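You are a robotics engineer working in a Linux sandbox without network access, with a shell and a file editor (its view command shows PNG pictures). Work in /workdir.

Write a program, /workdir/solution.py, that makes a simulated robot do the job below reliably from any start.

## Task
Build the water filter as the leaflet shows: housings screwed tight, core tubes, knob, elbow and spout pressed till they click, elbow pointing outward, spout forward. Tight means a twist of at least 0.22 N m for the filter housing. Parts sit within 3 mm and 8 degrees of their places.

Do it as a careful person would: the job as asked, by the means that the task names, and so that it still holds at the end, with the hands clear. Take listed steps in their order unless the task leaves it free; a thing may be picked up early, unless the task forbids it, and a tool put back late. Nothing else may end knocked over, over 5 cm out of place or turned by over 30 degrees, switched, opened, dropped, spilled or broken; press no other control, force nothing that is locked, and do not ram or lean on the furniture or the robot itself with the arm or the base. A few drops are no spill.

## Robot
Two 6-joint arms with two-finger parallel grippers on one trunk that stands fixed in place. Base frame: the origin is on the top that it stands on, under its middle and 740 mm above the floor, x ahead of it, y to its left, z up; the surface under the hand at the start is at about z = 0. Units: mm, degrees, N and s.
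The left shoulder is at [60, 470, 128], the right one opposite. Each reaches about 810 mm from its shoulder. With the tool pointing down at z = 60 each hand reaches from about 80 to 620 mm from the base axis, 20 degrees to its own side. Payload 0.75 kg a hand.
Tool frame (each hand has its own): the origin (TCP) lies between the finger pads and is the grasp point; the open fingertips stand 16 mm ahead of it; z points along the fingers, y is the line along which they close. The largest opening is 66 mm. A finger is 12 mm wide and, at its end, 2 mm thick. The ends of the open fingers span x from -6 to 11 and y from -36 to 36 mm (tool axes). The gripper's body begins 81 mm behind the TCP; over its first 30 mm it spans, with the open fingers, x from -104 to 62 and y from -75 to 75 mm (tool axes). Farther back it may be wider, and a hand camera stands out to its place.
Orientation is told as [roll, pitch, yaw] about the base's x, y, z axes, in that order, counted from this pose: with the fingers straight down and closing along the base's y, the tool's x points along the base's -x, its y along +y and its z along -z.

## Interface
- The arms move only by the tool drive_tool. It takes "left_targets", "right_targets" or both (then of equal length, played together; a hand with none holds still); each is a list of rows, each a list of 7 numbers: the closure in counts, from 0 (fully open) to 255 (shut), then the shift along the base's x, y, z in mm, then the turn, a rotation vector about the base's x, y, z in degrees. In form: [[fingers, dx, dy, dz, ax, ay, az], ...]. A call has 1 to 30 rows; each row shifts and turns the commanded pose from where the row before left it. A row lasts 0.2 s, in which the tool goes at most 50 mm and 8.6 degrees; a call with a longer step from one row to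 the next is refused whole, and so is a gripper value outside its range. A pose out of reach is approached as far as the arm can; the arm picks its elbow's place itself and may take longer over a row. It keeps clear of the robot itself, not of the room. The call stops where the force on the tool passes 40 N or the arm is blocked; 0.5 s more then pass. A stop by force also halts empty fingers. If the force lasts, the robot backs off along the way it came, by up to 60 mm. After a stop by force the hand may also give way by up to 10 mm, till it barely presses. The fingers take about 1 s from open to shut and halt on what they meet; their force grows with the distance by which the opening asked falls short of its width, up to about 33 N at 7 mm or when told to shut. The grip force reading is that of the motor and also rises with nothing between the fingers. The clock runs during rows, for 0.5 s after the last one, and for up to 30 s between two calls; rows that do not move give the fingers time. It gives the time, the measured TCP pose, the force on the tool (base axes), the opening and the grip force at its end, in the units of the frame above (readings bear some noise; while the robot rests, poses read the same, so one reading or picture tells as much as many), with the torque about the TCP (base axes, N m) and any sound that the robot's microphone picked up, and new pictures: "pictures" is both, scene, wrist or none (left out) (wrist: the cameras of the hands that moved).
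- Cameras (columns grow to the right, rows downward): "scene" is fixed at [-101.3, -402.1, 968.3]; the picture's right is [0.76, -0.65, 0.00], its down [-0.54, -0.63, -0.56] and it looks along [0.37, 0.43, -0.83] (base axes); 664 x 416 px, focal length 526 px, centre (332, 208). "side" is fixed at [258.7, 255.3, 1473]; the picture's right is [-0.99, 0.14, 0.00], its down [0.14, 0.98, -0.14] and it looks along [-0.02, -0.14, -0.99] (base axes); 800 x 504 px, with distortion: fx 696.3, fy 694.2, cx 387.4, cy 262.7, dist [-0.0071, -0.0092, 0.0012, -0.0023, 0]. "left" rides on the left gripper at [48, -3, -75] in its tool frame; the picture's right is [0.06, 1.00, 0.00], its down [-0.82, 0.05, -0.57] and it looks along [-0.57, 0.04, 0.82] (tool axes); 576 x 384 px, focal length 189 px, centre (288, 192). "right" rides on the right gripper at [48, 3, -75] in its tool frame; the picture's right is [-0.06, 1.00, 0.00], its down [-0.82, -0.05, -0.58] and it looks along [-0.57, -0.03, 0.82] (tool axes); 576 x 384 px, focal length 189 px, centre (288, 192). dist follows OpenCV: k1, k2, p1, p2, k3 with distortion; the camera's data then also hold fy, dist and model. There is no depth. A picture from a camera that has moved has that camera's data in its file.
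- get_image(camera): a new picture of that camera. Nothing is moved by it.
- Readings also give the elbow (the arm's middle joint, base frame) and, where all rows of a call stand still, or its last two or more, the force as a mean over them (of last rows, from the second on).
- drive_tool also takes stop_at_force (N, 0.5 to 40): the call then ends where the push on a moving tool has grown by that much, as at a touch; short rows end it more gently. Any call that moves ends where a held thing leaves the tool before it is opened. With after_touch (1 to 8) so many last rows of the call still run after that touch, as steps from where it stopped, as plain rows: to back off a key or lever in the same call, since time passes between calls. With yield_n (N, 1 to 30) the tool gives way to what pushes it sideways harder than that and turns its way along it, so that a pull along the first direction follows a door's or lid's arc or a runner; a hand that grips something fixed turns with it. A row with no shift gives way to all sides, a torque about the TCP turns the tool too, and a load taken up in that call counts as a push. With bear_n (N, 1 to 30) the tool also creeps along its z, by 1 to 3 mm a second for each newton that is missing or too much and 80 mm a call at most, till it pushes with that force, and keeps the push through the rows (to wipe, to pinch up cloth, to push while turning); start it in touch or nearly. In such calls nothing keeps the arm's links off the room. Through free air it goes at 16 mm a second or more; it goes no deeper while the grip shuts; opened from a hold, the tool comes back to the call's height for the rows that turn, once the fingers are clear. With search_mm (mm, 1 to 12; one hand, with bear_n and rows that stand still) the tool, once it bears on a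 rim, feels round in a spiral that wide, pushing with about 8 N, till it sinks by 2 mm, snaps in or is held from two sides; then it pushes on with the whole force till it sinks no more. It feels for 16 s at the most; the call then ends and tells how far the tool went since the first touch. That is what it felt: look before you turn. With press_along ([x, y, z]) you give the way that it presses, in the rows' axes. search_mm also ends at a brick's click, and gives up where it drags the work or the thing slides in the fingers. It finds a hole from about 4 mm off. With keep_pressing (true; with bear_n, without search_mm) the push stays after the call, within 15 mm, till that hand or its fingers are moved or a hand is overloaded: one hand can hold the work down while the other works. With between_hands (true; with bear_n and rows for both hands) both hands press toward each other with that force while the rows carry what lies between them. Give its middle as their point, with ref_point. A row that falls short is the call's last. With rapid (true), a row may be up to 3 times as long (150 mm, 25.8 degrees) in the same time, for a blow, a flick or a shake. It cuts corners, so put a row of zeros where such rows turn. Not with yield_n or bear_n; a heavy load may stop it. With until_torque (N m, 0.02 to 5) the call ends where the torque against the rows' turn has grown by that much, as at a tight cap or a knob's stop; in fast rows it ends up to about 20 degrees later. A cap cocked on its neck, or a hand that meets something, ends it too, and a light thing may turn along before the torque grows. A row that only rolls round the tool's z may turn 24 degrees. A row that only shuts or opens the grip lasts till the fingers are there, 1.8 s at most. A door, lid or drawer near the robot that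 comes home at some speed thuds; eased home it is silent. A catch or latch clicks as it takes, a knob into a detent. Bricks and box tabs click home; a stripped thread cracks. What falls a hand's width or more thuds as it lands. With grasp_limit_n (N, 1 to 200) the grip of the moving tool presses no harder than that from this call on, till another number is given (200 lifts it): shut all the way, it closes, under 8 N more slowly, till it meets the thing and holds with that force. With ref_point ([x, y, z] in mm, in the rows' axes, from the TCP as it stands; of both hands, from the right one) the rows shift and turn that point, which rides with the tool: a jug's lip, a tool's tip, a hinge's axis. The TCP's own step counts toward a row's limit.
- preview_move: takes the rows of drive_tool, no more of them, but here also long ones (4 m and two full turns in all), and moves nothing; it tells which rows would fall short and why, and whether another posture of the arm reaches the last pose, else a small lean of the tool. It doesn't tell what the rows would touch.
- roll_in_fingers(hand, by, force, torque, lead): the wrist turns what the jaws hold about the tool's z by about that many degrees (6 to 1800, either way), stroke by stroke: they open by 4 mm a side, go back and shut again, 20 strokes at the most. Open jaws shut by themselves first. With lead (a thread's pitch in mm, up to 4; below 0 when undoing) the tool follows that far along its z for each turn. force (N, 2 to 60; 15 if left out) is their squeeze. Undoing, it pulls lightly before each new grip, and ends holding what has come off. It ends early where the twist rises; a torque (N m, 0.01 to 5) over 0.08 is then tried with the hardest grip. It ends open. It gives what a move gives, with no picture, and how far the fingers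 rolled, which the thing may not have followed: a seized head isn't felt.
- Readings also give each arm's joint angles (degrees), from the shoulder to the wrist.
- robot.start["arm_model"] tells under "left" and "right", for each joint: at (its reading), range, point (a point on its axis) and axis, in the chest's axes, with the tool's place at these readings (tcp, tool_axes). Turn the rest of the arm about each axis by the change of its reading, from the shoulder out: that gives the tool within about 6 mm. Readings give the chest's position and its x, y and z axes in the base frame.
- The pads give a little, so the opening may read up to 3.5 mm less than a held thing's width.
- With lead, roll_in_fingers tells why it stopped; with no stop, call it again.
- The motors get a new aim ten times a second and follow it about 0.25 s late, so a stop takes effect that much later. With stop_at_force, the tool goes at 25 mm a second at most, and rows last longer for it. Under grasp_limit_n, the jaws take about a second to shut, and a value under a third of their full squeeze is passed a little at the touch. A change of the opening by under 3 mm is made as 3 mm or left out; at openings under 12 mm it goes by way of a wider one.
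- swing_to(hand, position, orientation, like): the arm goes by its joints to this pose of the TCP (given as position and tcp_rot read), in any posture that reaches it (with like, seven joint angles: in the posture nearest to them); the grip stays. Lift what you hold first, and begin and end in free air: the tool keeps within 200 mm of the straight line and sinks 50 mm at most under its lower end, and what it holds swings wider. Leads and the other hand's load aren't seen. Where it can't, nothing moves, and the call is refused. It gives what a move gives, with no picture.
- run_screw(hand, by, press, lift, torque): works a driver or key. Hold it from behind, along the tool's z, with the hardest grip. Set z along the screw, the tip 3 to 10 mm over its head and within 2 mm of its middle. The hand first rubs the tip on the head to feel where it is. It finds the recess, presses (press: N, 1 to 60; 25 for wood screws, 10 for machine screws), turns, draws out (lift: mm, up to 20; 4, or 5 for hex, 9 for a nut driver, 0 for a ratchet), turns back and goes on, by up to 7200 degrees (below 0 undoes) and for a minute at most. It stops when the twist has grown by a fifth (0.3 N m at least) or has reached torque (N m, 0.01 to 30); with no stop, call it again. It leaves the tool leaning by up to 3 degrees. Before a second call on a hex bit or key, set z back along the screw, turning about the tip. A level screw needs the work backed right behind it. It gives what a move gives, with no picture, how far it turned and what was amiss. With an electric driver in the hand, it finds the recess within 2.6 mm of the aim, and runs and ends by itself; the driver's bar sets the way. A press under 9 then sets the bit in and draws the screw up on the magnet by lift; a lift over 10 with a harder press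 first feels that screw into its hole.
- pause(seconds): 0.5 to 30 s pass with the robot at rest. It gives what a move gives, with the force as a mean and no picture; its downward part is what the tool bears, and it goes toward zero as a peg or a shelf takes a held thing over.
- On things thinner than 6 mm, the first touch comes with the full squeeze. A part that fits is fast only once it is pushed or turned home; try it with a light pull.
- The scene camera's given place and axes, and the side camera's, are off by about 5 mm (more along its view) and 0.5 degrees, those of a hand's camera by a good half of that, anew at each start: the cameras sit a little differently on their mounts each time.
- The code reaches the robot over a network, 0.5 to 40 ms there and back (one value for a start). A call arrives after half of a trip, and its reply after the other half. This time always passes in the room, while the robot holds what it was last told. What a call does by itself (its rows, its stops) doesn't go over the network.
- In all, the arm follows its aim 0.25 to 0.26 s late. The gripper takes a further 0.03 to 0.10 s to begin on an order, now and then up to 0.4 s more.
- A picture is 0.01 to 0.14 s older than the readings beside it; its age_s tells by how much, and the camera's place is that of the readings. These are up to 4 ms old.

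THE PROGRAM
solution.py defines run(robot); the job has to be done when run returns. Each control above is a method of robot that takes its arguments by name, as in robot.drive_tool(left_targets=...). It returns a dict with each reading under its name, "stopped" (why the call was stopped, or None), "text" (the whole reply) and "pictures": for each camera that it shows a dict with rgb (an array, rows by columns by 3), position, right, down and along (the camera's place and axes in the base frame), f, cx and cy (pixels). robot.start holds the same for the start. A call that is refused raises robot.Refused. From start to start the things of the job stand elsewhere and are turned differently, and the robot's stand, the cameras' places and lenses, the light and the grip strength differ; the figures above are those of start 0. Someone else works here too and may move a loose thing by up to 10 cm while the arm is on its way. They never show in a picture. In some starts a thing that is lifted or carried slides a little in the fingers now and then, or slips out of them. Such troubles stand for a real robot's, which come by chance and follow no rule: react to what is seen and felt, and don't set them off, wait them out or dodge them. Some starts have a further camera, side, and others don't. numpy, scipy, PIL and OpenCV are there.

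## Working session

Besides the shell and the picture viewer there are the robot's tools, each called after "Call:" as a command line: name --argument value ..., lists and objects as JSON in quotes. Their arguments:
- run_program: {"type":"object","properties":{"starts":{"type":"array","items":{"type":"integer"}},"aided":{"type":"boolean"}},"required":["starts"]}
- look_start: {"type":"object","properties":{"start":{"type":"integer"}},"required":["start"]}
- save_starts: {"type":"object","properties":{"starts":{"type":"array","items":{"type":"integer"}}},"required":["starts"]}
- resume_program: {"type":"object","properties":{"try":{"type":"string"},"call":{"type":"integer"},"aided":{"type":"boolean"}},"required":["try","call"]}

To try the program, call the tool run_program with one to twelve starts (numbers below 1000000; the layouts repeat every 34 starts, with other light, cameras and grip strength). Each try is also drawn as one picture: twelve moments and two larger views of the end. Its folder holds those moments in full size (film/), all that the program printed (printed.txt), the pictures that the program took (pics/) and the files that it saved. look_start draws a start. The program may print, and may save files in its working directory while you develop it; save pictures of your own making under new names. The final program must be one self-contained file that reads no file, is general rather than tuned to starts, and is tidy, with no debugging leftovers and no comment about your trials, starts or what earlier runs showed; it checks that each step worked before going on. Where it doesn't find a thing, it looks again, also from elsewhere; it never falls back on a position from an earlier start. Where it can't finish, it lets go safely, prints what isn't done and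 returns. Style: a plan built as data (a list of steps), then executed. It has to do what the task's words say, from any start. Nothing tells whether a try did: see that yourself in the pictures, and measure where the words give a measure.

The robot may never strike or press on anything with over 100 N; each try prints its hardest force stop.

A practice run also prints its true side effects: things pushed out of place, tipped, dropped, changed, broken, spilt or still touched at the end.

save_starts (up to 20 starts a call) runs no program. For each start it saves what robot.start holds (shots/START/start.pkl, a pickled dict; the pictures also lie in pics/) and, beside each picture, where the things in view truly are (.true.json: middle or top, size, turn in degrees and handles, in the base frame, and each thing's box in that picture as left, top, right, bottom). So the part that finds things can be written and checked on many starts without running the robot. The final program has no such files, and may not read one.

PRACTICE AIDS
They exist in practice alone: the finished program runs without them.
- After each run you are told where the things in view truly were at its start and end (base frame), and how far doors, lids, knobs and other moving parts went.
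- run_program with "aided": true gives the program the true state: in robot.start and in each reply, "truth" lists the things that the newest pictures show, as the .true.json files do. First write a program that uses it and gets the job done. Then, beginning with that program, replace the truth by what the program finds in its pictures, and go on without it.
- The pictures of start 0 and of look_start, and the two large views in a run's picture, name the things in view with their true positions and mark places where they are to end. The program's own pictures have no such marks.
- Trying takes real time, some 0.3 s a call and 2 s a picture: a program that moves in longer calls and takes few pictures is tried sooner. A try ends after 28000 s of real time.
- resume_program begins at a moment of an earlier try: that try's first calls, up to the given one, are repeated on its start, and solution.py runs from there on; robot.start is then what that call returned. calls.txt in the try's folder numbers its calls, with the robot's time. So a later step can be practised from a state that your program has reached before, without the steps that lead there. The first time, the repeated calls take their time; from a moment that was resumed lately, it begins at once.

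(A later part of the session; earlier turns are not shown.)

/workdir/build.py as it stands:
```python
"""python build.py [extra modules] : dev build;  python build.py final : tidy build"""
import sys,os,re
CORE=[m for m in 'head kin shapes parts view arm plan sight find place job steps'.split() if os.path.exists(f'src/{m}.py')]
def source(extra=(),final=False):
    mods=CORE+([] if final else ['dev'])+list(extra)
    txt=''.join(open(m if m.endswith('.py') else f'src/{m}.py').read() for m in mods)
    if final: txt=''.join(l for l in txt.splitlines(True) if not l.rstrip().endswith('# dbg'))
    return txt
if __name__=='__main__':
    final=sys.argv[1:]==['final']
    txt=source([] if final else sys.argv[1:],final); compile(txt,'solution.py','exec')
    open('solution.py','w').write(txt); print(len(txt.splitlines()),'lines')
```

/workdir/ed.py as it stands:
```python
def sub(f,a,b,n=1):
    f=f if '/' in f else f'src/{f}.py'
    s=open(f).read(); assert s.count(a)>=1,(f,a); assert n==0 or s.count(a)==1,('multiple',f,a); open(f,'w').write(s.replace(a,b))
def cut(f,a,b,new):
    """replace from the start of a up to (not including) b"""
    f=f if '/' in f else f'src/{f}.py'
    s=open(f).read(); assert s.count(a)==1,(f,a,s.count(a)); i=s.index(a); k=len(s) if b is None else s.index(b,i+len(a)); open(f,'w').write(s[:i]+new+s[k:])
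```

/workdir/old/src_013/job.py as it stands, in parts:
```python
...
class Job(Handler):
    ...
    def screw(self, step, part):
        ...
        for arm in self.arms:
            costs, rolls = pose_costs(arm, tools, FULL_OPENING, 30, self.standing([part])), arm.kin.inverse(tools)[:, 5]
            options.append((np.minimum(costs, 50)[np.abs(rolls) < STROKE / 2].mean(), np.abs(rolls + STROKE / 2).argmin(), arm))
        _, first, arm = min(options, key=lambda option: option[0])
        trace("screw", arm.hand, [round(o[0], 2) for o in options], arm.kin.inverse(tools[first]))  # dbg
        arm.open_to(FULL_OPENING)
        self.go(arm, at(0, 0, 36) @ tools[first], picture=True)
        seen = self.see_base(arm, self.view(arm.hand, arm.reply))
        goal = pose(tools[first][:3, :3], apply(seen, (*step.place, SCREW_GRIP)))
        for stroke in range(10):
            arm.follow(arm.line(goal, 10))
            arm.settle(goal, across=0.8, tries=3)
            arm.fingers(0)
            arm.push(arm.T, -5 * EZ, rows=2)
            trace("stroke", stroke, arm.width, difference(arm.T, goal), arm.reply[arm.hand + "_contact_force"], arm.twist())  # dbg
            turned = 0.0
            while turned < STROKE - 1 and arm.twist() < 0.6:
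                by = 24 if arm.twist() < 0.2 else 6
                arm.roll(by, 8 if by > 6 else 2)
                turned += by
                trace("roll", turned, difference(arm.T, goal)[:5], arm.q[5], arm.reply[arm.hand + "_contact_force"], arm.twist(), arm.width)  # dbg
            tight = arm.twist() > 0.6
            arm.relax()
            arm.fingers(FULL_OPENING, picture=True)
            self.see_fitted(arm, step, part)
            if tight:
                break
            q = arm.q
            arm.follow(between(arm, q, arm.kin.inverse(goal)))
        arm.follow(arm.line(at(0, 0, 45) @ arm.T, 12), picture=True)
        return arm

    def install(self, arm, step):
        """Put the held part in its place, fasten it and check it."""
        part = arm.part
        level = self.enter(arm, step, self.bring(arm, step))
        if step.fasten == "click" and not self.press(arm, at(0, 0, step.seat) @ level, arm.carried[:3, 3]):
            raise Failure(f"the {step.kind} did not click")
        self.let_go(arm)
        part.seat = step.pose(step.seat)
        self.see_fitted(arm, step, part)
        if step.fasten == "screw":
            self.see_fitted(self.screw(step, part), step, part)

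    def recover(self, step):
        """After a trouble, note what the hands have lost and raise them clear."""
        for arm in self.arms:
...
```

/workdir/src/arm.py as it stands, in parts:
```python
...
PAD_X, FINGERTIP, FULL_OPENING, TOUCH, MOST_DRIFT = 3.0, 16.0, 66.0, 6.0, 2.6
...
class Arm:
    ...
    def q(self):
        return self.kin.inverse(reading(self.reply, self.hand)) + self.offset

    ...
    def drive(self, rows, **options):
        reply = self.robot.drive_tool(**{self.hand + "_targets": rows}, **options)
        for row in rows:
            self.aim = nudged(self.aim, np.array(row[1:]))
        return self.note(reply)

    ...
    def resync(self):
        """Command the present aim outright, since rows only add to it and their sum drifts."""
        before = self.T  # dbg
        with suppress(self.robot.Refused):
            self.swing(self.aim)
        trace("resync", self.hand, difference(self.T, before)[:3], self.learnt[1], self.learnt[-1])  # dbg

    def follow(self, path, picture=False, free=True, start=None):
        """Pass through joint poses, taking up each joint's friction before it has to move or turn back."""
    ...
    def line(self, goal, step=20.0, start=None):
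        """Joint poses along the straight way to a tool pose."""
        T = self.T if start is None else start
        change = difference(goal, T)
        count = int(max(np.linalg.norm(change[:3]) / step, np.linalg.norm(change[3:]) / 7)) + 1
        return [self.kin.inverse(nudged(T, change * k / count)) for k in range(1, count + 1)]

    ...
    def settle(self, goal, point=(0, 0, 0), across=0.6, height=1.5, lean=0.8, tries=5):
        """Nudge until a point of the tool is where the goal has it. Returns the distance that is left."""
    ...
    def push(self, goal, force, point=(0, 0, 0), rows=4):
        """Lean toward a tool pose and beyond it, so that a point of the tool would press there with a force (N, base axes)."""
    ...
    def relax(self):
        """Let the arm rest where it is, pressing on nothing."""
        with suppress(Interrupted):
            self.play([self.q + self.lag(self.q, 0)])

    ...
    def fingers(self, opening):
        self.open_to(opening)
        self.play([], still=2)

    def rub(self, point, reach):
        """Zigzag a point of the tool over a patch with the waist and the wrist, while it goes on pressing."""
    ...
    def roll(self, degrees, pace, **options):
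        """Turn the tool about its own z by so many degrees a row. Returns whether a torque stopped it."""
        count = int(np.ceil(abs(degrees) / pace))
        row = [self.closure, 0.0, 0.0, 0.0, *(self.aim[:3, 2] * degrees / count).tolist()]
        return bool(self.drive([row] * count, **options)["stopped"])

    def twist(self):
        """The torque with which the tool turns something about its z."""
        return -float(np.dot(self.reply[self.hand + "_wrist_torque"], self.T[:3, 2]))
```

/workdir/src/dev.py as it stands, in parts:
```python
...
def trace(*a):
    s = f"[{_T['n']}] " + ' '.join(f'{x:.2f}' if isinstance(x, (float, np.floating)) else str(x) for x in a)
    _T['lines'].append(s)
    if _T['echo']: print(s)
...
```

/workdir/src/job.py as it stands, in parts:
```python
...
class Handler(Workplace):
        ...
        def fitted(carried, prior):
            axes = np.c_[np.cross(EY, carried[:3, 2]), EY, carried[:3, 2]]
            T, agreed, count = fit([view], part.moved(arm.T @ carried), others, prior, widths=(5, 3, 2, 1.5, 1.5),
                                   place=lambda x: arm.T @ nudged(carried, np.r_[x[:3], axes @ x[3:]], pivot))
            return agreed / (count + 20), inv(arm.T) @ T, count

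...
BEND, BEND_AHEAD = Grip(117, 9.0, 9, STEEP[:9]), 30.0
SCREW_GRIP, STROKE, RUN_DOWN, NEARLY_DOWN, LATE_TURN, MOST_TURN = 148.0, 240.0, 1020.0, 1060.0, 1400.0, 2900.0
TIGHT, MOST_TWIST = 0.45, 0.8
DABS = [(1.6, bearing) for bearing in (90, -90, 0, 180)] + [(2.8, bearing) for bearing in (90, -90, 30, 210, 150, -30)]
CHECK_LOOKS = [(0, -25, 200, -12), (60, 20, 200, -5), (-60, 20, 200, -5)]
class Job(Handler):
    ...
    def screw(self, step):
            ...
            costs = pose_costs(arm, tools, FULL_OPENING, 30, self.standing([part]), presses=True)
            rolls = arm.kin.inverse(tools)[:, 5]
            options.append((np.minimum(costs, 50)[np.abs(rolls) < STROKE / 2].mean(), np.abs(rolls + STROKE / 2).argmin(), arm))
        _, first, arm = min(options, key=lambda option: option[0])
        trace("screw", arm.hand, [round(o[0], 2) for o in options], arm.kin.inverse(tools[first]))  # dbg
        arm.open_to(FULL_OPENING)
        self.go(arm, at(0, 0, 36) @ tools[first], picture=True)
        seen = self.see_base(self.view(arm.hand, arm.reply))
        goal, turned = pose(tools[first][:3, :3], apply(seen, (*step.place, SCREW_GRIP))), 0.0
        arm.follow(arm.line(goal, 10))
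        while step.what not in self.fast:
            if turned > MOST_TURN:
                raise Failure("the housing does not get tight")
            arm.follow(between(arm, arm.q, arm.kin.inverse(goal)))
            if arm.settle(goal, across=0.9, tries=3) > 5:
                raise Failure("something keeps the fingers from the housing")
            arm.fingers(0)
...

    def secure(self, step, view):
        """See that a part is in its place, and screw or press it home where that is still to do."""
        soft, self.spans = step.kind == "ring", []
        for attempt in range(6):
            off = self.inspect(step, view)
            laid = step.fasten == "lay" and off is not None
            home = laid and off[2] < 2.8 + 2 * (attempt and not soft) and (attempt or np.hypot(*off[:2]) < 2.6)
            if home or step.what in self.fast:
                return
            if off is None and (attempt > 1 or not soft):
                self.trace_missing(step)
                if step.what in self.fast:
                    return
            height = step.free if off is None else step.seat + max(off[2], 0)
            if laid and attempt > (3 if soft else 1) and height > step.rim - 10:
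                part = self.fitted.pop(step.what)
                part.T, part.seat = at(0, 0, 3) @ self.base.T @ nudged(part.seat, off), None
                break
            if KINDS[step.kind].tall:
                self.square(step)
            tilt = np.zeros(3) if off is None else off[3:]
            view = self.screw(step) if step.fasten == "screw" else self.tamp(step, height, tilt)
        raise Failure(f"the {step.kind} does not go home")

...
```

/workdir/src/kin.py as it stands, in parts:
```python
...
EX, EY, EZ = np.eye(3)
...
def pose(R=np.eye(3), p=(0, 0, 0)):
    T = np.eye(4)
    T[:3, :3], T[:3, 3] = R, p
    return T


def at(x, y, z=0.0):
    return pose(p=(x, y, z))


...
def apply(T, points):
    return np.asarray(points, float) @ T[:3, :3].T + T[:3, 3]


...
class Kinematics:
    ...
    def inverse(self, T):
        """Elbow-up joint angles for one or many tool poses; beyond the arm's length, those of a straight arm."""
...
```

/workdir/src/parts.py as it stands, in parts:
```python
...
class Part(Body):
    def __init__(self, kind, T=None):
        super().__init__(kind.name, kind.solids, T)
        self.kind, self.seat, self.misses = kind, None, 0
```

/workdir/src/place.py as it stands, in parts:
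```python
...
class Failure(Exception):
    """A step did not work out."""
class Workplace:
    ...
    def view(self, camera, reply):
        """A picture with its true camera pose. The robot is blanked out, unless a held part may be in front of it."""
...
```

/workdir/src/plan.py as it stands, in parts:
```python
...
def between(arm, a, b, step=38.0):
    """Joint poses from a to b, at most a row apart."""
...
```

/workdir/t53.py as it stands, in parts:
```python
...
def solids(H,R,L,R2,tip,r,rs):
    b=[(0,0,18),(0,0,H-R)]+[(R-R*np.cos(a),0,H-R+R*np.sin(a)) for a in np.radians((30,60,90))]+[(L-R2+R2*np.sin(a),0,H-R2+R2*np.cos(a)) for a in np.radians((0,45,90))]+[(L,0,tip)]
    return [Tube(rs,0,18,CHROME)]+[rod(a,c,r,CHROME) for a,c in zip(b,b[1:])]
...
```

```bash
cd /workdir && python - <<'EOF'
from ed import *
sub('arm','''Returns whether a torque stopped it."""''','''Returns whether it was stopped, other than by a torque."""''')
sub('arm','''        return bool(self.drive([row] * count, **options)["stopped"])
''','''        stopped = self.drive([row] * count, **options)["stopped"]
        return bool(stopped) and "torque" not in stopped
''')
sub('parts','self.kind, self.seat, self.misses = kind, None, 0','self.kind, self.seat, self.misses, self.turned = kind, None, 0, 0.0')
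sub('job','''SCREW_GRIP, STROKE, RUN_DOWN, NEARLY_DOWN, LATE_TURN, MOST_TURN = 148.0, 240.0, 1020.0, 1060.0, 1400.0, 2900.0
TIGHT, MOST_TWIST = 0.45, 0.8
''','''SCREW_GRIP, STROKE, RUN_DOWN, NEARLY_DOWN, LATE_TURN = 148.0, 240.0, 1020.0, 1060.0, 1400.0
TIGHT, MOST_TWIST, MOST_STROKES, STRETCHED = 0.45, 0.8, 14, 60.0
''')
cut('job','        goal, turned = pose(tools[first]','    def secure(','''        goal = pose(tools[first][:3, :3], apply(seen, (*step.place, SCREW_GRIP)))
        arm.follow(arm.line(goal, 10))
        for _ in range(MOST_STROKES):
            arm.follow(between(arm, arm.q, arm.kin.inverse(goal)))
            if arm.settle(goal, across=0.9, tries=3) > 5:
                raise Failure("something keeps the fingers from the housing")
            arm.fingers(0)
            if abs(arm.width - 2 * part.solids[-1].radius + 2) > 3:
                raise Failure("the fingers missed the housing")
            arm.push(arm.T, -5 * EZ, rows=2)
            if part.turned > LATE_TURN and arm.twist() < 0.15:
                arm.rub(np.array([0, 0, SCREW_GRIP - step.rim]), 4.0)
            stopped = self.stroke(arm, step)
            arm.relax()
            arm.fingers(FULL_OPENING)
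            if stopped or arm.q[2] < STRETCHED:
                arm.resync()
            if step.what in self.fast:
                arm.follow(arm.line(at(0, 0, 45) @ arm.T, 12), picture=True)
                return self.view(arm.hand, arm.reply)
        raise Failure("the housing does not get tight")

    def stroke(self, arm, step):
        """Turn the gripped housing on, freely at first and then in ever smaller steps, until it is tight
        or has to be gripped anew. Returns whether a force has ended the stroke."""
        part = self.fitted[step.what]
        start, before, gripped = arm.q[5], part.turned, arm.width
        stopped = before < RUN_DOWN - 20 and arm.roll(min(STROKE, RUN_DOWN - before), 8, until_torque=0.3)
        while True:
            part.turned, twist = before + arm.q[5] - start, arm.twist()
            trace("roll", part.turned, twist, arm.width, arm.reply[arm.hand + "_contact_force"])  # dbg
            if twist > (TIGHT if part.turned > NEARLY_DOWN else MOST_TWIST):
                self.fast.add(step.what)
            if stopped or step.what in self.fast or part.turned > before + STROKE - 6 or arm.width < gripped - 4:
                return stopped
            stopped = arm.roll(10 if twist < 0.18 else 3.5, 3)

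''')
EOF
python build.py final; python lint.py; python build.py; cat audit.py
```

```text
2542 lines
unused def run 2532
unused arg outline eye 223
unused arg gap within 1330
lines 2542 >120: 56 >130: 0 >140: 0 max 130
2433             print(f"The {step.what} does not show clearly in its place, but it is nowhere else.")
2540         print(f"Stopped: {trouble}. Not done: {', '.join(step.what for step in to_do)}.")
2655 lines
import sys,glob,re
for d in sorted(glob.glob(f'runs/{sys.argv[1]}_*'),key=lambda d:int(d.split('start')[1])):
    step=None;heard={};tw={};fit={};extra=[]
    for l in open(d+'/trace.txt'):
        n=l.split()[0] if l.strip() else ''
        if ' STEP ' in l: step=l.split('STEP ')[1].strip()
        if 'TOLD' in l:
            for h in re.findall(r'heard: ([a-z ,]+)',l): heard.setdefault(step,[]).append(h.strip())
            if 'passed its limit' in l or 'left the tool' in l or 'blocked' in l: extra.append(n+step[:12]+':'+('F' if 'limit' in l else 'L'))
        if ' roll ' in l: tw[step]=l.split()[2:4]
        if 'FITTED' in l: fit[step]=l
    clicks=[s for s in heard if 'snap' in heard[s]]
    odd={s:[x for x in h if x!='snap'] for s,h in heard.items() if any(x!='snap' for x in h)}
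    el=re.findall(r'-?\d+\.\d*',fit.get('elbow',''))[:7]
    print(d[5:],'clicks',len(clicks),'twist',[f'{a[:-3]}:{b}' for a,b in tw.values()],'elbow',el[:1]+el[6:7],odd or '',*extra)
```

Call:
run_program --starts '[197,171,189,175,184,172,191,202,192,170,190,182]'

```text
start 197: the program ran to its end; ended at 1547 s after 789 calls; force stops 1, the hardest at 40 N; side effects: none; picture: runs/038_start197/film.png
truly, at the start (base frame, mm): filter base middle [354.0, 25.0, 29.0], turned -90.0 degrees; seal ring middle [278.0, 332.0, 19.0], turned -90.0 degrees; white cartridge middle [562.0, -288.0, 35.0], turned -179.0 degrees; top disc middle [223.0, 449.0, 8.0], turned -44.0 degrees; seal ring middle [373.0, 332.0, 19.0], turned -90.0 degrees; black cartridge middle [132.0, -136.0, 35.0], turned -22.0 degrees; top disc middle [485.0, 143.0, 8.0], turned -15.0 degrees; seal ring middle [468.0, 332.0, 19.0], turned -90.0 degrees; green cartridge middle [503.0, -328.0, 35.0], turned -1.0 degrees; top disc middle [185.0, 21.0, 8.0], turned 164.0 degrees; inlet strainer middle [195.0, -35.0, 9.0], turned -123.0 degrees; check valve middle [389.0, -251.0, 9.0], turned -64.0 degrees; core tube middle [263.0, 245.0, 62.0], turned -90.0 degrees; filter housing middle [240.0, -374.0, 28.0], turned 135.0 degrees; core tube middle [318.0, 245.0, 62.0], turned -90.0 degrees; filter housing middle [432.0, -314.0, 58.0], turned -69.0 degrees
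truly, at the end (base frame, mm): filter base middle [354.0, 28.0, 29.0], turned -90.0 degrees; seal ring middle [372.0, 112.0, 31.0], turned -136.0 degrees; white cartridge middle [372.0, 113.0, 79.0], turned 120.0 degrees; top disc middle [372.0, -58.0, 122.0], turned 91.0 degrees; seal ring middle [371.0, 28.0, 31.0], turned -60.0 degrees; black cartridge middle [373.0, 27.0, 79.0], turned 8.0 degrees; top disc middle [372.0, 27.0, 122.0], turned -46.0 degrees; seal ring middle [373.0, -58.0, 31.0], turned -1.0 degrees; green cartridge middle [373.0, -57.0, 79.0], turned -4.0 degrees; top disc middle [371.0, 113.0, 122.0], turned -167.0 degrees; inlet strainer middle [371.0, 170.0, 37.0], turned -133.0 degrees; check valve middle [372.0, -115.0, 37.0], turned -22.0 degrees; core tube middle [372.0, 28.0, 82.0], turned -74.0 degrees; filter housing middle [372.0, -57.0, 91.0], turned 4.0 degrees; core tube middle [372.0, -57.0, 82.0], turned -90.0 degrees; filter housing middle [372.0, 113.0, 91.0], turned -107.0 degrees
TROUBLE 220 mineral cartridge stopped in row 5 (right hand): the held thing left the tool; the comma
TROUBLE 752 spout a pose was out of reach
TURN spout 0.9 (0.78) 6.9 (0.49)
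calls 789 real 2475 cpu 100

start 171: the program ran to its end; ended at 1321 s after 661 calls; force stops 0; side effects: none; picture: runs/038_start171/film.png
truly, at the start (base frame, mm): filter base middle [322.0, 69.0, 29.0], turned -85.0 degrees; seal ring middle [234.0, 398.0, 19.0], turned -82.0 degrees; white cartridge middle [178.0, 39.0, 35.0], turned 36.0 degrees; top disc middle [112.0, 156.0, 8.0], turned -80.0 degrees; seal ring middle [328.0, 411.0, 19.0], turned -82.0 degrees; black cartridge middle [292.0, -140.0, 35.0], turned 172.0 degrees; top disc middle [475.0, 92.0, 8.0], turned -173.0 degrees; seal ring middle [422.0, 423.0, 19.0], turned -82.0 degrees; green cartridge middle [102.0, 23.0, 35.0], turned -105.0 degrees; top disc middle [472.0, -21.0, 8.0], turned -135.0 degrees; inlet strainer middle [217.0, -66.0, 9.0], turned -86.0 degrees; check valve middle [426.0, -84.0, 9.0], turned -67.0 degrees; core tube middle [231.0, 310.0, 62.0], turned -82.0 degrees; filter housing middle [141.0, -204.0, 28.0], turned -177.0 degrees; core tube middle [286.0, 317.0, 62.0], turned -82.0 degrees; filter housing middle [357.0, -229.0, 28.0], turned 88.0 degrees
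truly, at the end (base frame, mm): filter base middle [321.0, 69.0, 29.0], turned -85.0 degrees; seal ring middle [346.0, -13.0, 31.0], turned 5.0 degrees; white cartridge middle [331.0, 156.0, 79.0], turned 55.0 degrees; top disc middle [339.0, 71.0, 122.0], turned -59.0 degrees; seal ring middle [339.0, 71.0, 31.0], turned -144.0 degrees; black cartridge middle [338.0, 71.0, 79.0], turned -167.0 degrees; top disc middle [331.0, 156.0, 122.0], turned 178.0 degrees; seal ring middle [332.0, 155.0, 31.0], turned -145.0 degrees; green cartridge middle [348.0, -13.0, 79.0], turned 171.0 degrees; top disc middle [347.0, -14.0, 122.0], turned -114.0 degrees; inlet strainer middle [326.0, 213.0, 37.0], turned -79.0 degrees; check valve middle [352.0, -72.0, 37.0], turned 15.0 degrees; core tube middle [347.0, -14.0, 82.0], turned -101.0 degrees; filter housing middle [331.0, 156.0, 91.0], turned -75.0 degrees; core tube middle [339.0, 71.0, 82.0], turned -100.0 degrees; filter housing middle [339.0, 71.0, 91.0], turned 12.0 degrees
TURN spout 0.3 (0.59) -2.1 (0.50)
calls 661 real 2154 cpu 81

start 189: the program ran to its end; ended at 1335 s after 707 calls; force stops 0; side effects: none; picture: runs/038_start189/film.png
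truly, at the start (base frame, mm): filter base middle [308.0, 10.0, 29.0], turned -90.0 degrees; seal ring middle [193.0, 315.0, 19.0], turned -90.0 degrees; white cartridge middle [346.0, -224.0, 35.0], turned 81.0 degrees; top disc middle [366.0, 468.0, 8.0], turned -73.0 degrees; seal ring middle [288.0, 314.0, 19.0], turned -90.0 degrees; black cartridge middle [203.0, -216.0, 35.0], turned -40.0 degrees; top disc middle [426.0, 87.0, 8.0], turned -104.0 degrees; seal ring middle [383.0, 313.0, 19.0], turned -90.0 degrees; green cartridge middle [451.0, -371.0, 35.0], turned 147.0 degrees; top disc middle [438.0, 1.0, 8.0], turned -72.0 degrees; inlet strainer middle [149.0, -128.0, 9.0], turned -94.0 degrees; check valve middle [138.0, -29.0, 9.0], turned 173.0 degrees; core tube middle [177.0, 228.0, 62.0], turned -90.0 degrees; filter housing middle [253.0, -354.0, 58.0], turned -107.0 degrees; core tube middle [232.0, 227.0, 62.0], turned -90.0 degrees; filter housing middle [70.0, -207.0, 28.0], turned -162.0 degrees
truly, at the end (base frame, mm): filter base middle [309.0, 12.0, 29.0], turned -90.0 degrees; seal ring middle [327.0, 13.0, 31.0], turned -105.0 degrees; white cartridge middle [327.0, 97.0, 79.0], turned 127.0 degrees; top disc middle [327.0, 12.0, 122.0], turned -134.0 degrees; seal ring middle [327.0, -72.0, 31.0], turned -15.0 degrees; black cartridge middle [328.0, 12.0, 79.0], turned -43.0 degrees; top disc middle [327.0, 97.0, 122.0], turned -120.0 degrees; seal ring middle [327.0, 97.0, 31.0], turned -135.0 degrees; green cartridge middle [327.0, -73.0, 79.0], turned -168.0 degrees; top disc middle [328.0, -73.0, 122.0], turned -87.0 degrees; inlet strainer middle [326.0, 155.0, 37.0], turned -75.0 degrees; check valve middle [328.0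, -131.0, 37.0], turned 179.0 degrees; core tube middle [327.0, 12.0, 82.0], turned -91.0 degrees; filter housing middle [327.0, 97.0, 91.0], turned -69.0 degrees; core tube middle [328.0, -73.0, 82.0], turned -74.0 degrees; filter housing middle [327.0, 12.0, 91.0], turned 39.0 degrees
TURN spout 3.6 (0.79) 0.8 (0.62)
calls 707 real 2276 cpu 82

start 175: the program ran to its end; ended at 1462 s after 776 calls; force stops 0; side effects: none; picture: runs/038_start175/film.png
truly, at the start (base frame, mm): filter base middle [328.0, -18.0, 29.0], turned -90.0 degrees; seal ring middle [227.0, 356.0, 19.0], turned -77.0 degrees; white cartridge middle [494.0, -37.0, 35.0], turned -77.0 degrees; top disc middle [206.0, 125.0, 8.0], turned 10.0 degrees; seal ring middle [319.0, 377.0, 19.0], turned -77.0 degrees; black cartridge middle [480.0, -152.0, 35.0], turned -48.0 degrees; top disc middle [483.0, 169.0, 8.0], turned -5.0 degrees; seal ring middle [412.0, 398.0, 19.0], turned -77.0 degrees; green cartridge middle [227.0, -274.0, 35.0], turned -85.0 degrees; top disc middle [477.0, 31.0, 8.0], turned -28.0 degrees; inlet strainer middle [371.0, -248.0, 9.0], turned 114.0 degrees; check valve middle [308.0, 176.0, 9.0], turned -44.0 degrees; core tube middle [232.0, 268.0, 62.0], turned -77.0 degrees; filter housing middle [471.0, -275.0, 28.0], turned 117.0 degrees; core tube middle [285.0, 280.0, 62.0], turned -77.0 degrees; filter housing middle [170.0, -17.0, 28.0], turned -8.0 degrees
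truly, at the end (base frame, mm): filter base middle [329.0, -19.0, 29.0], turned -90.0 degrees; seal ring middle [347.0, -103.0, 30.0], turned 168.0 degrees; white cartridge middle [346.0, 67.0, 79.0], turned -61.0 degrees; top disc middle [347.0, -19.0, 122.0], turned 15.0 degrees; seal ring middle [347.0, -18.0, 31.0], turned -53.0 degrees; black cartridge middle [346.0, -18.0, 79.0], turned -32.0 degrees; top disc middle [346.0, 66.0, 122.0], turned -36.0 degrees; seal ring middle [346.0, 66.0, 31.0], turned -151.0 degrees; green cartridge middle [347.0, -103.0, 79.0], turned -86.0 degrees; top disc middle [347.0, -103.0, 122.0], turned -27.0 degrees; inlet strainer middle [345.0, 124.0, 37.0], turned 162.0 degrees; check valve middle [348.0, -162.0, 37.0], turned 168.0 degrees; core tube middle [347.0, -19.0, 82.0], turned -89.0 degrees; filter housing middle [347.0, -19.0, 91.0], turned 27.0 degrees; core tube middle [347.0, -104.0, 82.0], turned -74.0 degrees; filter housing middle [346.0, 66.0, 91.0], turned -110.0 degrees
TURN spout 0.8 (0.65) 1.1 (0.57)
calls 776 real 2301 cpu 88

start 184: the program ran to its end; ended at 1394 s after 721 calls; force stops 0; side effects: none; picture: runs/038_start184/film.png
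truly, at the start (base frame, mm): filter base middle [325.0, -19.0, 29.0], turned -87.0 degrees; seal ring middle [281.0, 355.0, 19.0], turned -92.0 degrees; white cartridge middle [468.0, -168.0, 35.0], turned 139.0 degrees; top disc middle [151.0, 22.0, 8.0], turned 122.0 degrees; seal ring middle [376.0, 352.0, 19.0], turned -92.0 degrees; black cartridge middle [146.0, -51.0, 35.0], turned 91.0 degrees; top disc middle [175.0, 176.0, 8.0], turned 138.0 degrees; seal ring middle [471.0, 349.0, 19.0], turned -92.0 degrees; green cartridge middle [555.0, -359.0, 35.0], turned -82.0 degrees; top disc middle [442.0, -31.0, 8.0], turned -128.0 degrees; inlet strainer middle [408.0, -390.0, 9.0], turned 90.0 degrees; check valve middle [179.0, -233.0, 9.0], turned -100.0 degrees; core tube middle [264.0, 269.0, 62.0], turned -92.0 degrees; filter housing middle [98.0, -229.0, 28.0], turned 116.0 degrees; core tube middle [319.0, 267.0, 62.0], turned -92.0 degrees; filter housing middle [319.0, -265.0, 28.0], turned -18.0 degrees
truly, at the end (base frame, mm): filter base middle [323.0, -19.0, 29.0], turned -87.0 degrees; seal ring middle [338.0, 67.0, 31.0], turned -146.0 degrees; white cartridge middle [338.0, 68.0, 79.0], turned -172.0 degrees; top disc middle [337.0, 68.0, 122.0], turned 140.0 degrees; seal ring middle [341.0, -19.0, 30.0], turned -26.0 degrees; black cartridge middle [341.0, -18.0, 79.0], turned 78.0 degrees; top disc middle [341.0, -18.0, 122.0], turned 161.0 degrees; seal ring middle [345.0, -102.0, 31.0], turned 136.0 degrees; green cartridge middle [346.0, -102.0, 79.0], turned -48.0 degrees; top disc middle [345.0, -103.0, 122.0], turned -108.0 degrees; inlet strainer middle [335.0, 125.0, 37.0], turned 100.0 degrees; check valve middle [348.0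, -160.0, 37.0], turned -85.0 degrees; core tube middle [341.0, -18.0, 82.0], turned -100.0 degrees; filter housing middle [346.0, -103.0, 91.0], turned 27.0 degrees; core tube middle [346.0, -103.0, 82.0], turned -132.0 degrees; filter housing middle [341.0, -18.0, 91.0], turned 24.0 degrees
TURN spout -0.7 (0.69) -0.5 (0.61)
calls 721 real 2233 cpu 81

start 172: the program ran to its end; ended at 1366 s after 727 calls; force stops 0; side effects: none; picture: runs/038_start172/film.png
truly, at the start (base frame, mm): filter base middle [308.0, 10.0, 29.0], turned -90.0 degrees; seal ring middle [278.0, 332.0, 19.0], turned -90.0 degrees; white cartridge middle [108.0, -163.0, 35.0], turned -164.0 degrees; top disc middle [587.0, 259.0, 8.0], turned -104.0 degrees; seal ring middle [373.0, 332.0, 19.0], turned -90.0 degrees; black cartridge middle [438.0, -363.0, 35.0], turned 57.0 degrees; top disc middle [416.0, 71.0, 8.0], turned -17.0 degrees; seal ring middle [468.0, 332.0, 19.0], turned -90.0 degrees; green cartridge middle [486.0, -274.0, 35.0], turned 163.0 degrees; top disc middle [185.0, -13.0, 8.0], turned 28.0 degrees; inlet strainer middle [364.0, -385.0, 9.0], turned -155.0 degrees; check valve middle [224.0, -185.0, 9.0], turned 159.0 degrees; core tube middle [263.0, 245.0, 62.0], turned -90.0 degrees; filter housing middle [178.0, -348.0, 28.0], turned 132.0 degrees; core tube middle [318.0, 245.0, 62.0], turned -90.0 degrees; filter housing middle [349.0, -264.0, 28.0], turned 98.0 degrees
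truly, at the end (base frame, mm): filter base middle [309.0, 11.0, 29.0], turned -90.0 degrees; seal ring middle [328.0, -74.0, 31.0], turned -121.0 degrees; white cartridge middle [327.0, 95.0, 79.0], turned -134.0 degrees; top disc middle [327.0, -74.0, 122.0], turned -59.0 degrees; seal ring middle [326.0, 96.0, 31.0], turned -144.0 degrees; black cartridge middle [327.0, 11.0, 79.0], turned 102.0 degrees; top disc middle [326.0, 10.0, 122.0], turned 75.0 degrees; seal ring middle [326.0, 11.0, 31.0], turned 180.0 degrees; green cartridge middle [327.0, -74.0, 79.0], turned -167.0 degrees; top disc middle [326.0, 96.0, 122.0], turned 43.0 degrees; inlet strainer middle [326.0, 153.0, 37.0], turned -137.0 degrees; check valve middle [326.0, -132.0, 37.0], turned 178.0 degrees; core tube middle [327.0, 11.0, 82.0], turned -105.0 degrees; filter housing middle [327.0, 96.0, 91.0], turned -145.0 degrees; core tube middle [327.0, -74.0, 82.0], turned -90.0 degrees; filter housing middle [327.0, -74.0, 91.0], turned -40.0 degrees
TURN spout -1.2 (0.65) -2.2 (0.55)
calls 727 real 2188 cpu 85

start 191: the program ran to its end; ended at 1426 s after 750 calls; force stops 0; side effects: none; picture: runs/038_start191/film.png
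truly, at the start (base frame, mm): filter base middle [254.0, 21.0, 29.0], turned -90.0 degrees; seal ring middle [228.0, 332.0, 19.0], turned -90.0 degrees; white cartridge middle [51.0, -76.0, 35.0], turned 9.0 degrees; top disc middle [468.0, 430.0, 8.0], turned -163.0 degrees; seal ring middle [323.0, 332.0, 19.0], turned -90.0 degrees; black cartridge middle [210.0, -227.0, 35.0], turned -87.0 degrees; top disc middle [511.0, 311.0, 8.0], turned 164.0 degrees; seal ring middle [418.0, 332.0, 19.0], turned -90.0 degrees; green cartridge middle [395.0, -296.0, 35.0], turned -108.0 degrees; top disc middle [364.0, -22.0, 8.0], turned -105.0 degrees; inlet strainer middle [455.0, -277.0, 9.0], turned 143.0 degrees; check valve middle [220.0, -306.0, 9.0], turned 7.0 degrees; core tube middle [213.0, 245.0, 62.0], turned -90.0 degrees; filter housing middle [83.0, -292.0, 28.0], turned 62.0 degrees; core tube middle [268.0, 245.0, 62.0], turned -90.0 degrees; filter housing middle [402.0, -146.0, 28.0], turned 67.0 degrees
truly, at the end (base frame, mm): filter base middle [255.0, 21.0, 29.0], turned -90.0 degrees; seal ring middle [273.0, 106.0, 31.0], turned -152.0 degrees; white cartridge middle [273.0, 107.0, 79.0], turned 40.0 degrees; top disc middle [273.0, 21.0, 122.0], turned 46.0 degrees; seal ring middle [273.0, 21.0, 31.0], turned -151.0 degrees; black cartridge middle [273.0, 22.0, 79.0], turned -87.0 degrees; top disc middle [274.0, 107.0, 122.0], turned 118.0 degrees; seal ring middle [273.0, -64.0, 31.0], turned -62.0 degrees; green cartridge middle [272.0, -63.0, 79.0], turned -78.0 degrees; top disc middle [272.0, -64.0, 122.0], turned -46.0 degrees; inlet strainer middle [273.0, 164.0, 37.0], turned -143.0 degrees; check valve middle [272.0, -121.0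, 37.0], turned 47.0 degrees; core tube middle [273.0, 21.0, 82.0], turned -91.0 degrees; filter housing middle [273.0, 21.0, 91.0], turned -106.0 degrees; core tube middle [273.0, 106.0, 82.0], turned -120.0 degrees; filter housing middle [272.0, -64.0, 91.0], turned 128.0 degrees
TURN spout -0.0 (0.70) -3.0 (0.62)
calls 750 real 2225 cpu 94

start 202: the program ran to its end; ended at 1539 s after 808 calls; force stops 0; side effects: none; picture: runs/038_start202/film.png
truly, at the start (base frame, mm): filter base middle [308.0, 10.0, 29.0], turned -90.0 degrees; seal ring middle [278.0, 332.0, 19.0], turned -90.0 degrees; white cartridge middle [256.0, -299.0, 35.0], turned 46.0 degrees; top disc middle [419.0, 172.0, 8.0], turned 1.0 degrees; seal ring middle [373.0, 332.0, 19.0], turned -90.0 degrees; black cartridge middle [571.0, -315.0, 35.0], turned -155.0 degrees; top disc middle [479.0, 39.0, 8.0], turned -109.0 degrees; seal ring middle [468.0, 332.0, 19.0], turned -90.0 degrees; green cartridge middle [484.0, -47.0, 35.0], turned 144.0 degrees; top disc middle [180.0, -42.0, 8.0], turned -100.0 degrees; inlet strainer middle [213.0, -224.0, 9.0], turned 132.0 degrees; check valve middle [184.0, -141.0, 9.0], turned -86.0 degrees; core tube middle [263.0, 245.0, 62.0], turned -90.0 degrees; filter housing middle [345.0, -218.0, 28.0], turned -10.0 degrees; core tube middle [318.0, 245.0, 62.0], turned -90.0 degrees; filter housing middle [363.0, -308.0, 58.0], turned -90.0 degrees
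truly, at the end (base frame, mm): filter base middle [309.0, 10.0, 29.0], turned -90.0 degrees; seal ring middle [327.0, -74.0, 31.0], turned -121.0 degrees; white cartridge middle [326.0, 95.0, 79.0], turned -133.0 degrees; top disc middle [326.0, 10.0, 122.0], turned -13.0 degrees; seal ring middle [327.0, 11.0, 31.0], turned -119.0 degrees; black cartridge middle [327.0, 11.0, 79.0], turned -109.0 degrees; top disc middle [327.0, -75.0, 122.0], turned -126.0 degrees; seal ring middle [326.0, 96.0, 31.0], turned -134.0 degrees; green cartridge middle [327.0, -74.0, 79.0], turned 159.0 degrees; top disc middle [326.0, 96.0, 122.0], turned -84.0 degrees; inlet strainer middle [326.0, 154.0, 37.0], turned 150.0 degrees; check valve middle [327.0, -133.0, 37.0], turned -87.0 degrees; core tube middle [327.0, 10.0, 82.0], turned -105.0 degrees; filter housing middle [327.0, 10.0, 91.0], turned -156.0 degrees; core tube middle [327.0, -75.0, 82.0], turned -90.0 degrees; filter housing middle [326.0, 95.0, 91.0], turned -50.0 degrees
TURN spout -0.4 (0.64) -6.5 (0.52)
calls 808 real 2321 cpu 98

start 192: the program ran to its end; ended at 1607 s after 900 calls; force stops 0; side effects: none; picture: runs/038_start192/film.png
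truly, at the start (base frame, mm): filter base middle [308.0, 10.0, 29.0], turned -90.0 degrees; seal ring middle [271.0, 322.0, 19.0], turned -89.0 degrees; white cartridge middle [459.0, -28.0, 35.0], turned 47.0 degrees; top disc middle [145.0, 121.0, 8.0], turned 89.0 degrees; seal ring middle [366.0, 323.0, 19.0], turned -89.0 degrees; black cartridge middle [132.0, -66.0, 35.0], turned -113.0 degrees; top disc middle [420.0, 142.0, 8.0], turned -123.0 degrees; seal ring middle [461.0, 324.0, 19.0], turned -89.0 degrees; green cartridge middle [140.0, 35.0, 35.0], turned -99.0 degrees; top disc middle [546.0, 333.0, 8.0], turned 0.0 degrees; inlet strainer middle [444.0, -154.0, 9.0], turned 15.0 degrees; check valve middle [213.0, 88.0, 9.0], turned 89.0 degrees; core tube middle [257.0, 235.0, 62.0], turned -89.0 degrees; filter housing middle [327.0, -215.0, 28.0], turned 178.0 degrees; core tube middle [312.0, 236.0, 62.0], turned -89.0 degrees; filter housing middle [196.0, -78.0, 28.0], turned 106.0 degrees
truly, at the end (base frame, mm): filter base middle [308.0, 11.0, 29.0], turned -90.0 degrees; seal ring middle [326.0, 11.0, 31.0], turned -75.0 degrees; white cartridge middle [326.0, 96.0, 79.0], turned 46.0 degrees; top disc middle [326.0, 10.0, 122.0], turned 102.0 degrees; seal ring middle [326.0, 96.0, 31.0], turned -149.0 degrees; black cartridge middle [326.0, 10.0, 79.0], turned -52.0 degrees; top disc middle [326.0, -74.0, 122.0], turned -106.0 degrees; seal ring middle [326.0, -73.0, 31.0], turned -120.0 degrees; green cartridge middle [326.0, -75.0, 79.0], turned -114.0 degrees; top disc middle [326.0, 96.0, 122.0], turned -44.0 degrees; inlet strainer middle [326.0, 154.0, 37.0], turned 69.0 degrees; check valve middle [327.0, -132.0, 37.0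], turned 116.0 degrees; core tube middle [326.0, -74.0, 82.0], turned -18.0 degrees; filter housing middle [326.0, -74.0, 91.0], turned 73.0 degrees; core tube middle [326.0, 11.0, 82.0], turned -75.0 degrees; filter housing middle [326.0, 96.0, 91.0], turned -94.0 degrees
TROUBLE 263 mineral core tube the tube did not go into its place
TROUBLE 826 spout a pose was out of reach
TURN spout -0.8 (0.68) 0.4 (0.58)
calls 900 real 2514 cpu 114

start 170: the program ran to its end; ended at 2143 s after 895 calls; force stops 0; side effects: none; picture: runs/038_start170/film.png
truly, at the start (base frame, mm): filter base middle [308.0, 10.0, 29.0], turned -90.0 degrees; seal ring middle [205.0, 358.0, 19.0], turned -80.0 degrees; white cartridge middle [268.0, -252.0, 35.0], turned 70.0 degrees; top disc middle [431.0, -78.0, 8.0], turned -8.0 degrees; seal ring middle [298.0, 375.0, 19.0], turned -80.0 degrees; black cartridge middle [478.0, -140.0, 35.0], turned 0.0 degrees; top disc middle [150.0, -1.0, 8.0], turned 37.0 degrees; seal ring middle [392.0, 391.0, 19.0], turned -80.0 degrees; green cartridge middle [189.0, -149.0, 35.0], turned 152.0 degrees; top disc middle [440.0, 6.0, 8.0], turned 3.0 degrees; inlet strainer middle [451.0, -393.0, 9.0], turned -61.0 degrees; check valve middle [485.0, -49.0, 9.0], turned 33.0 degrees; core tube middle [205.0, 269.0, 62.0], turned -80.0 degrees; filter housing middle [71.0, -149.0, 28.0], turned -92.0 degrees; core tube middle [260.0, 279.0, 62.0], turned -80.0 degrees; filter housing middle [376.0, -306.0, 28.0], turned -26.0 degrees
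truly, at the end (base frame, mm): filter base middle [308.0, 9.0, 29.0], turned -90.0 degrees; seal ring middle [327.0, -76.0, 31.0], turned -16.0 degrees; white cartridge middle [327.0, 95.0, 79.0], turned 56.0 degrees; top disc middle [326.0, 9.0, 122.0], turned 10.0 degrees; seal ring middle [327.0, 94.0, 31.0], turned -149.0 degrees; black cartridge middle [326.0, 9.0, 79.0], turned 16.0 degrees; top disc middle [326.0, 95.0, 122.0], turned 53.0 degrees; seal ring middle [326.0, 10.0, 31.0], turned -118.0 degrees; green cartridge middle [327.0, -76.0, 79.0], turned 138.0 degrees; top disc middle [326.0, -76.0, 122.0], turned -10.0 degrees; check valve middle [327.0, -134.0, 37.0], turned 66.0 degrees; filter housing middle [326.0, -76.0, 91.0], turned -2.0 degrees; filter housing middle [326.0, 94.0, 91.0], turned -131.0 degrees; filter housing middle [326.0, 9.0, 91.0], turned 7.0 degrees; inlet elbow middle [326.0, 160.0, 62.0], turned -91.0 degrees; spout middle [421.0, 271.0, 19.0], turned -34.0 degrees
TROUBLE 712 spout no spout is to be seen
TROUBLE 742 spout no spout is to be seen
TROUBLE 772 spout no spout is to be seen
TROUBLE 802 spout no spout is to be seen
TROUBLE 832 spout no spout is to be seen
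TROUBLE 862 spout no spout is to be seen
TROUBLE 892 spout no spout is to be seen
NOT DONE spout no spout is to be seen
calls 895 real 2735 cpu 254

start 190: the program ran to its end; ended at 2215 s after 920 calls; force stops 0; side effects: none; picture: runs/038_start190/film.png
truly, at the start (base frame, mm): filter base middle [317.0, 18.0, 29.0], turned -89.0 degrees; seal ring middle [172.0, 335.0, 19.0], turned -77.0 degrees; white cartridge middle [306.0, -243.0, 35.0], turned -179.0 degrees; top disc middle [467.0, -8.0, 8.0], turned 0.0 degrees; seal ring middle [265.0, 356.0, 19.0], turned -77.0 degrees; black cartridge middle [238.0, -202.0, 35.0], turned -90.0 degrees; top disc middle [444.0, 70.0, 8.0], turned 122.0 degrees; seal ring middle [357.0, 377.0, 19.0], turned -77.0 degrees; green cartridge middle [180.0, 65.0, 35.0], turned -179.0 degrees; top disc middle [477.0, 226.0, 8.0], turned -151.0 degrees; inlet strainer middle [412.0, -134.0, 9.0], turned 102.0 degrees; check valve middle [487.0, -80.0, 9.0], turned 111.0 degrees; core tube middle [177.0, 247.0, 62.0], turned -77.0 degrees; filter housing middle [133.0, -188.0, 28.0], turned 30.0 degrees; core tube middle [230.0, 259.0, 62.0], turned -77.0 degrees; filter housing middle [417.0, -231.0, 28.0], turned 11.0 degrees
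truly, at the end (base frame, mm): filter base middle [316.0, 20.0, 29.0], turned -89.0 degrees; seal ring middle [337.0, -65.0, 31.0], turned -26.0 degrees; white cartridge middle [332.0, 105.0, 79.0], turned 32.0 degrees; top disc middle [337.0, -66.0, 122.0], turned 16.0 degrees; seal ring middle [333.0, 20.0, 31.0], turned 152.0 degrees; black cartridge middle [334.0, 21.0, 79.0], turned -89.0 degrees; top disc middle [335.0, 20.0, 122.0], turned 108.0 degrees; seal ring middle [332.0, 105.0, 31.0], turned -133.0 degrees; green cartridge middle [336.0, -64.0, 79.0], turned 166.0 degrees; top disc middle [333.0, 105.0, 122.0], turned -179.0 degrees; filter housing middle [332.0, 105.0, 91.0], turned 144.0 degrees; filter housing middle [336.0, -65.0, 91.0], turned -13.0 degrees; filter housing middle [334.0, 20.0, 91.0], turned -5.0 degrees; inlet elbow middle [330.0, 171.0, 62.0], turned -88.0 degrees; spout middle [257.0, 160.0, 12.0], turned -94.0 degrees; flow knob middle [275.0, 162.0, 38.0], turned 180.0 degrees
TROUBLE 56 carbon seal ring the fingers missed the ring
TROUBLE 393 carbon housing stopped in row 6 (right hand): the held thing left the tool; the comma
TROUBLE 732 spout stopped in row 5 (right hand): the held thing left the tool; the comma
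TROUBLE 770 spout there is no way to bring the spout to its place
TROUBLE 812 spout no spout is to be seen
TROUBLE 834 spout there is no way to bring the spout to its place
TROUBLE 882 spout there is no way to bring the spout to its place
TROUBLE 910 spout there is no way to bring the spout to its place
TROUBLE 917 spout there is no way to bring the spout to its place
NOT DONE spout there is no way to bring the spout to its place
calls 920 real 2874 cpu 299

start 182: the program ran to its end; ended at 1401 s after 696 calls; force stops 0; side effects: none; picture: runs/038_start182/film.png
truly, at the start (base frame, mm): filter base middle [267.0, 76.0, 29.0], turned -92.0 degrees; seal ring middle [228.0, 382.0, 19.0], turned -90.0 degrees; white cartridge middle [342.0, -280.0, 35.0], turned -40.0 degrees; top disc middle [438.0, 180.0, 8.0], turned -83.0 degrees; seal ring middle [323.0, 382.0, 19.0], turned -90.0 degrees; black cartridge middle [315.0, -167.0, 35.0], turned -52.0 degrees; top disc middle [132.0, 183.0, 8.0], turned 30.0 degrees; seal ring middle [418.0, 382.0, 19.0], turned -90.0 degrees; green cartridge middle [100.0, -2.0, 35.0], turned -179.0 degrees; top disc middle [385.0, -93.0, 8.0], turned 38.0 degrees; inlet strainer middle [430.0, -151.0, 9.0], turned -137.0 degrees; check valve middle [279.0, -269.0, 9.0], turned 8.0 degrees; core tube middle [213.0, 295.0, 62.0], turned -90.0 degrees; filter housing middle [130.0, -153.0, 28.0], turned 162.0 degrees; core tube middle [268.0, 295.0, 62.0], turned -90.0 degrees; filter housing middle [168.0, -264.0, 28.0], turned -48.0 degrees
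truly, at the end (base frame, mm): filter base middle [268.0, 77.0, 29.0], turned -92.0 degrees; seal ring middle [283.0, -8.0, 30.0], turned -76.0 degrees; white cartridge middle [290.0, 161.0, 79.0], turned 168.0 degrees; top disc middle [286.0, 76.0, 122.0], turned -101.0 degrees; seal ring middle [286.0, 76.0, 31.0], turned -154.0 degrees; black cartridge middle [286.0, 77.0, 79.0], turned -39.0 degrees; top disc middle [289.0, 162.0, 122.0], turned 44.0 degrees; seal ring middle [290.0, 162.0, 31.0], turned -137.0 degrees; green cartridge middle [283.0, -9.0, 79.0], turned 179.0 degrees; top disc middle [283.0, -10.0, 122.0], turned -174.0 degrees; inlet strainer middle [291.0, 219.0, 37.0], turned -85.0 degrees; check valve middle [280.0, -67.0, 37.0], turned 41.0 degrees; core tube middle [283.0, -9.0, 82.0], turned -139.0 degrees; filter housing middle [289.0, 161.0, 91.0], turned -145.0 degrees; core tube middle [286.0, 76.0, 82.0], turned -100.0 degrees; filter housing middle [283.0, -9.0, 91.0], turned 34.0 degrees
TURN spout -0.1 (0.68) -0.6 (0.72)
calls 696 real 2175 cpu 97
```

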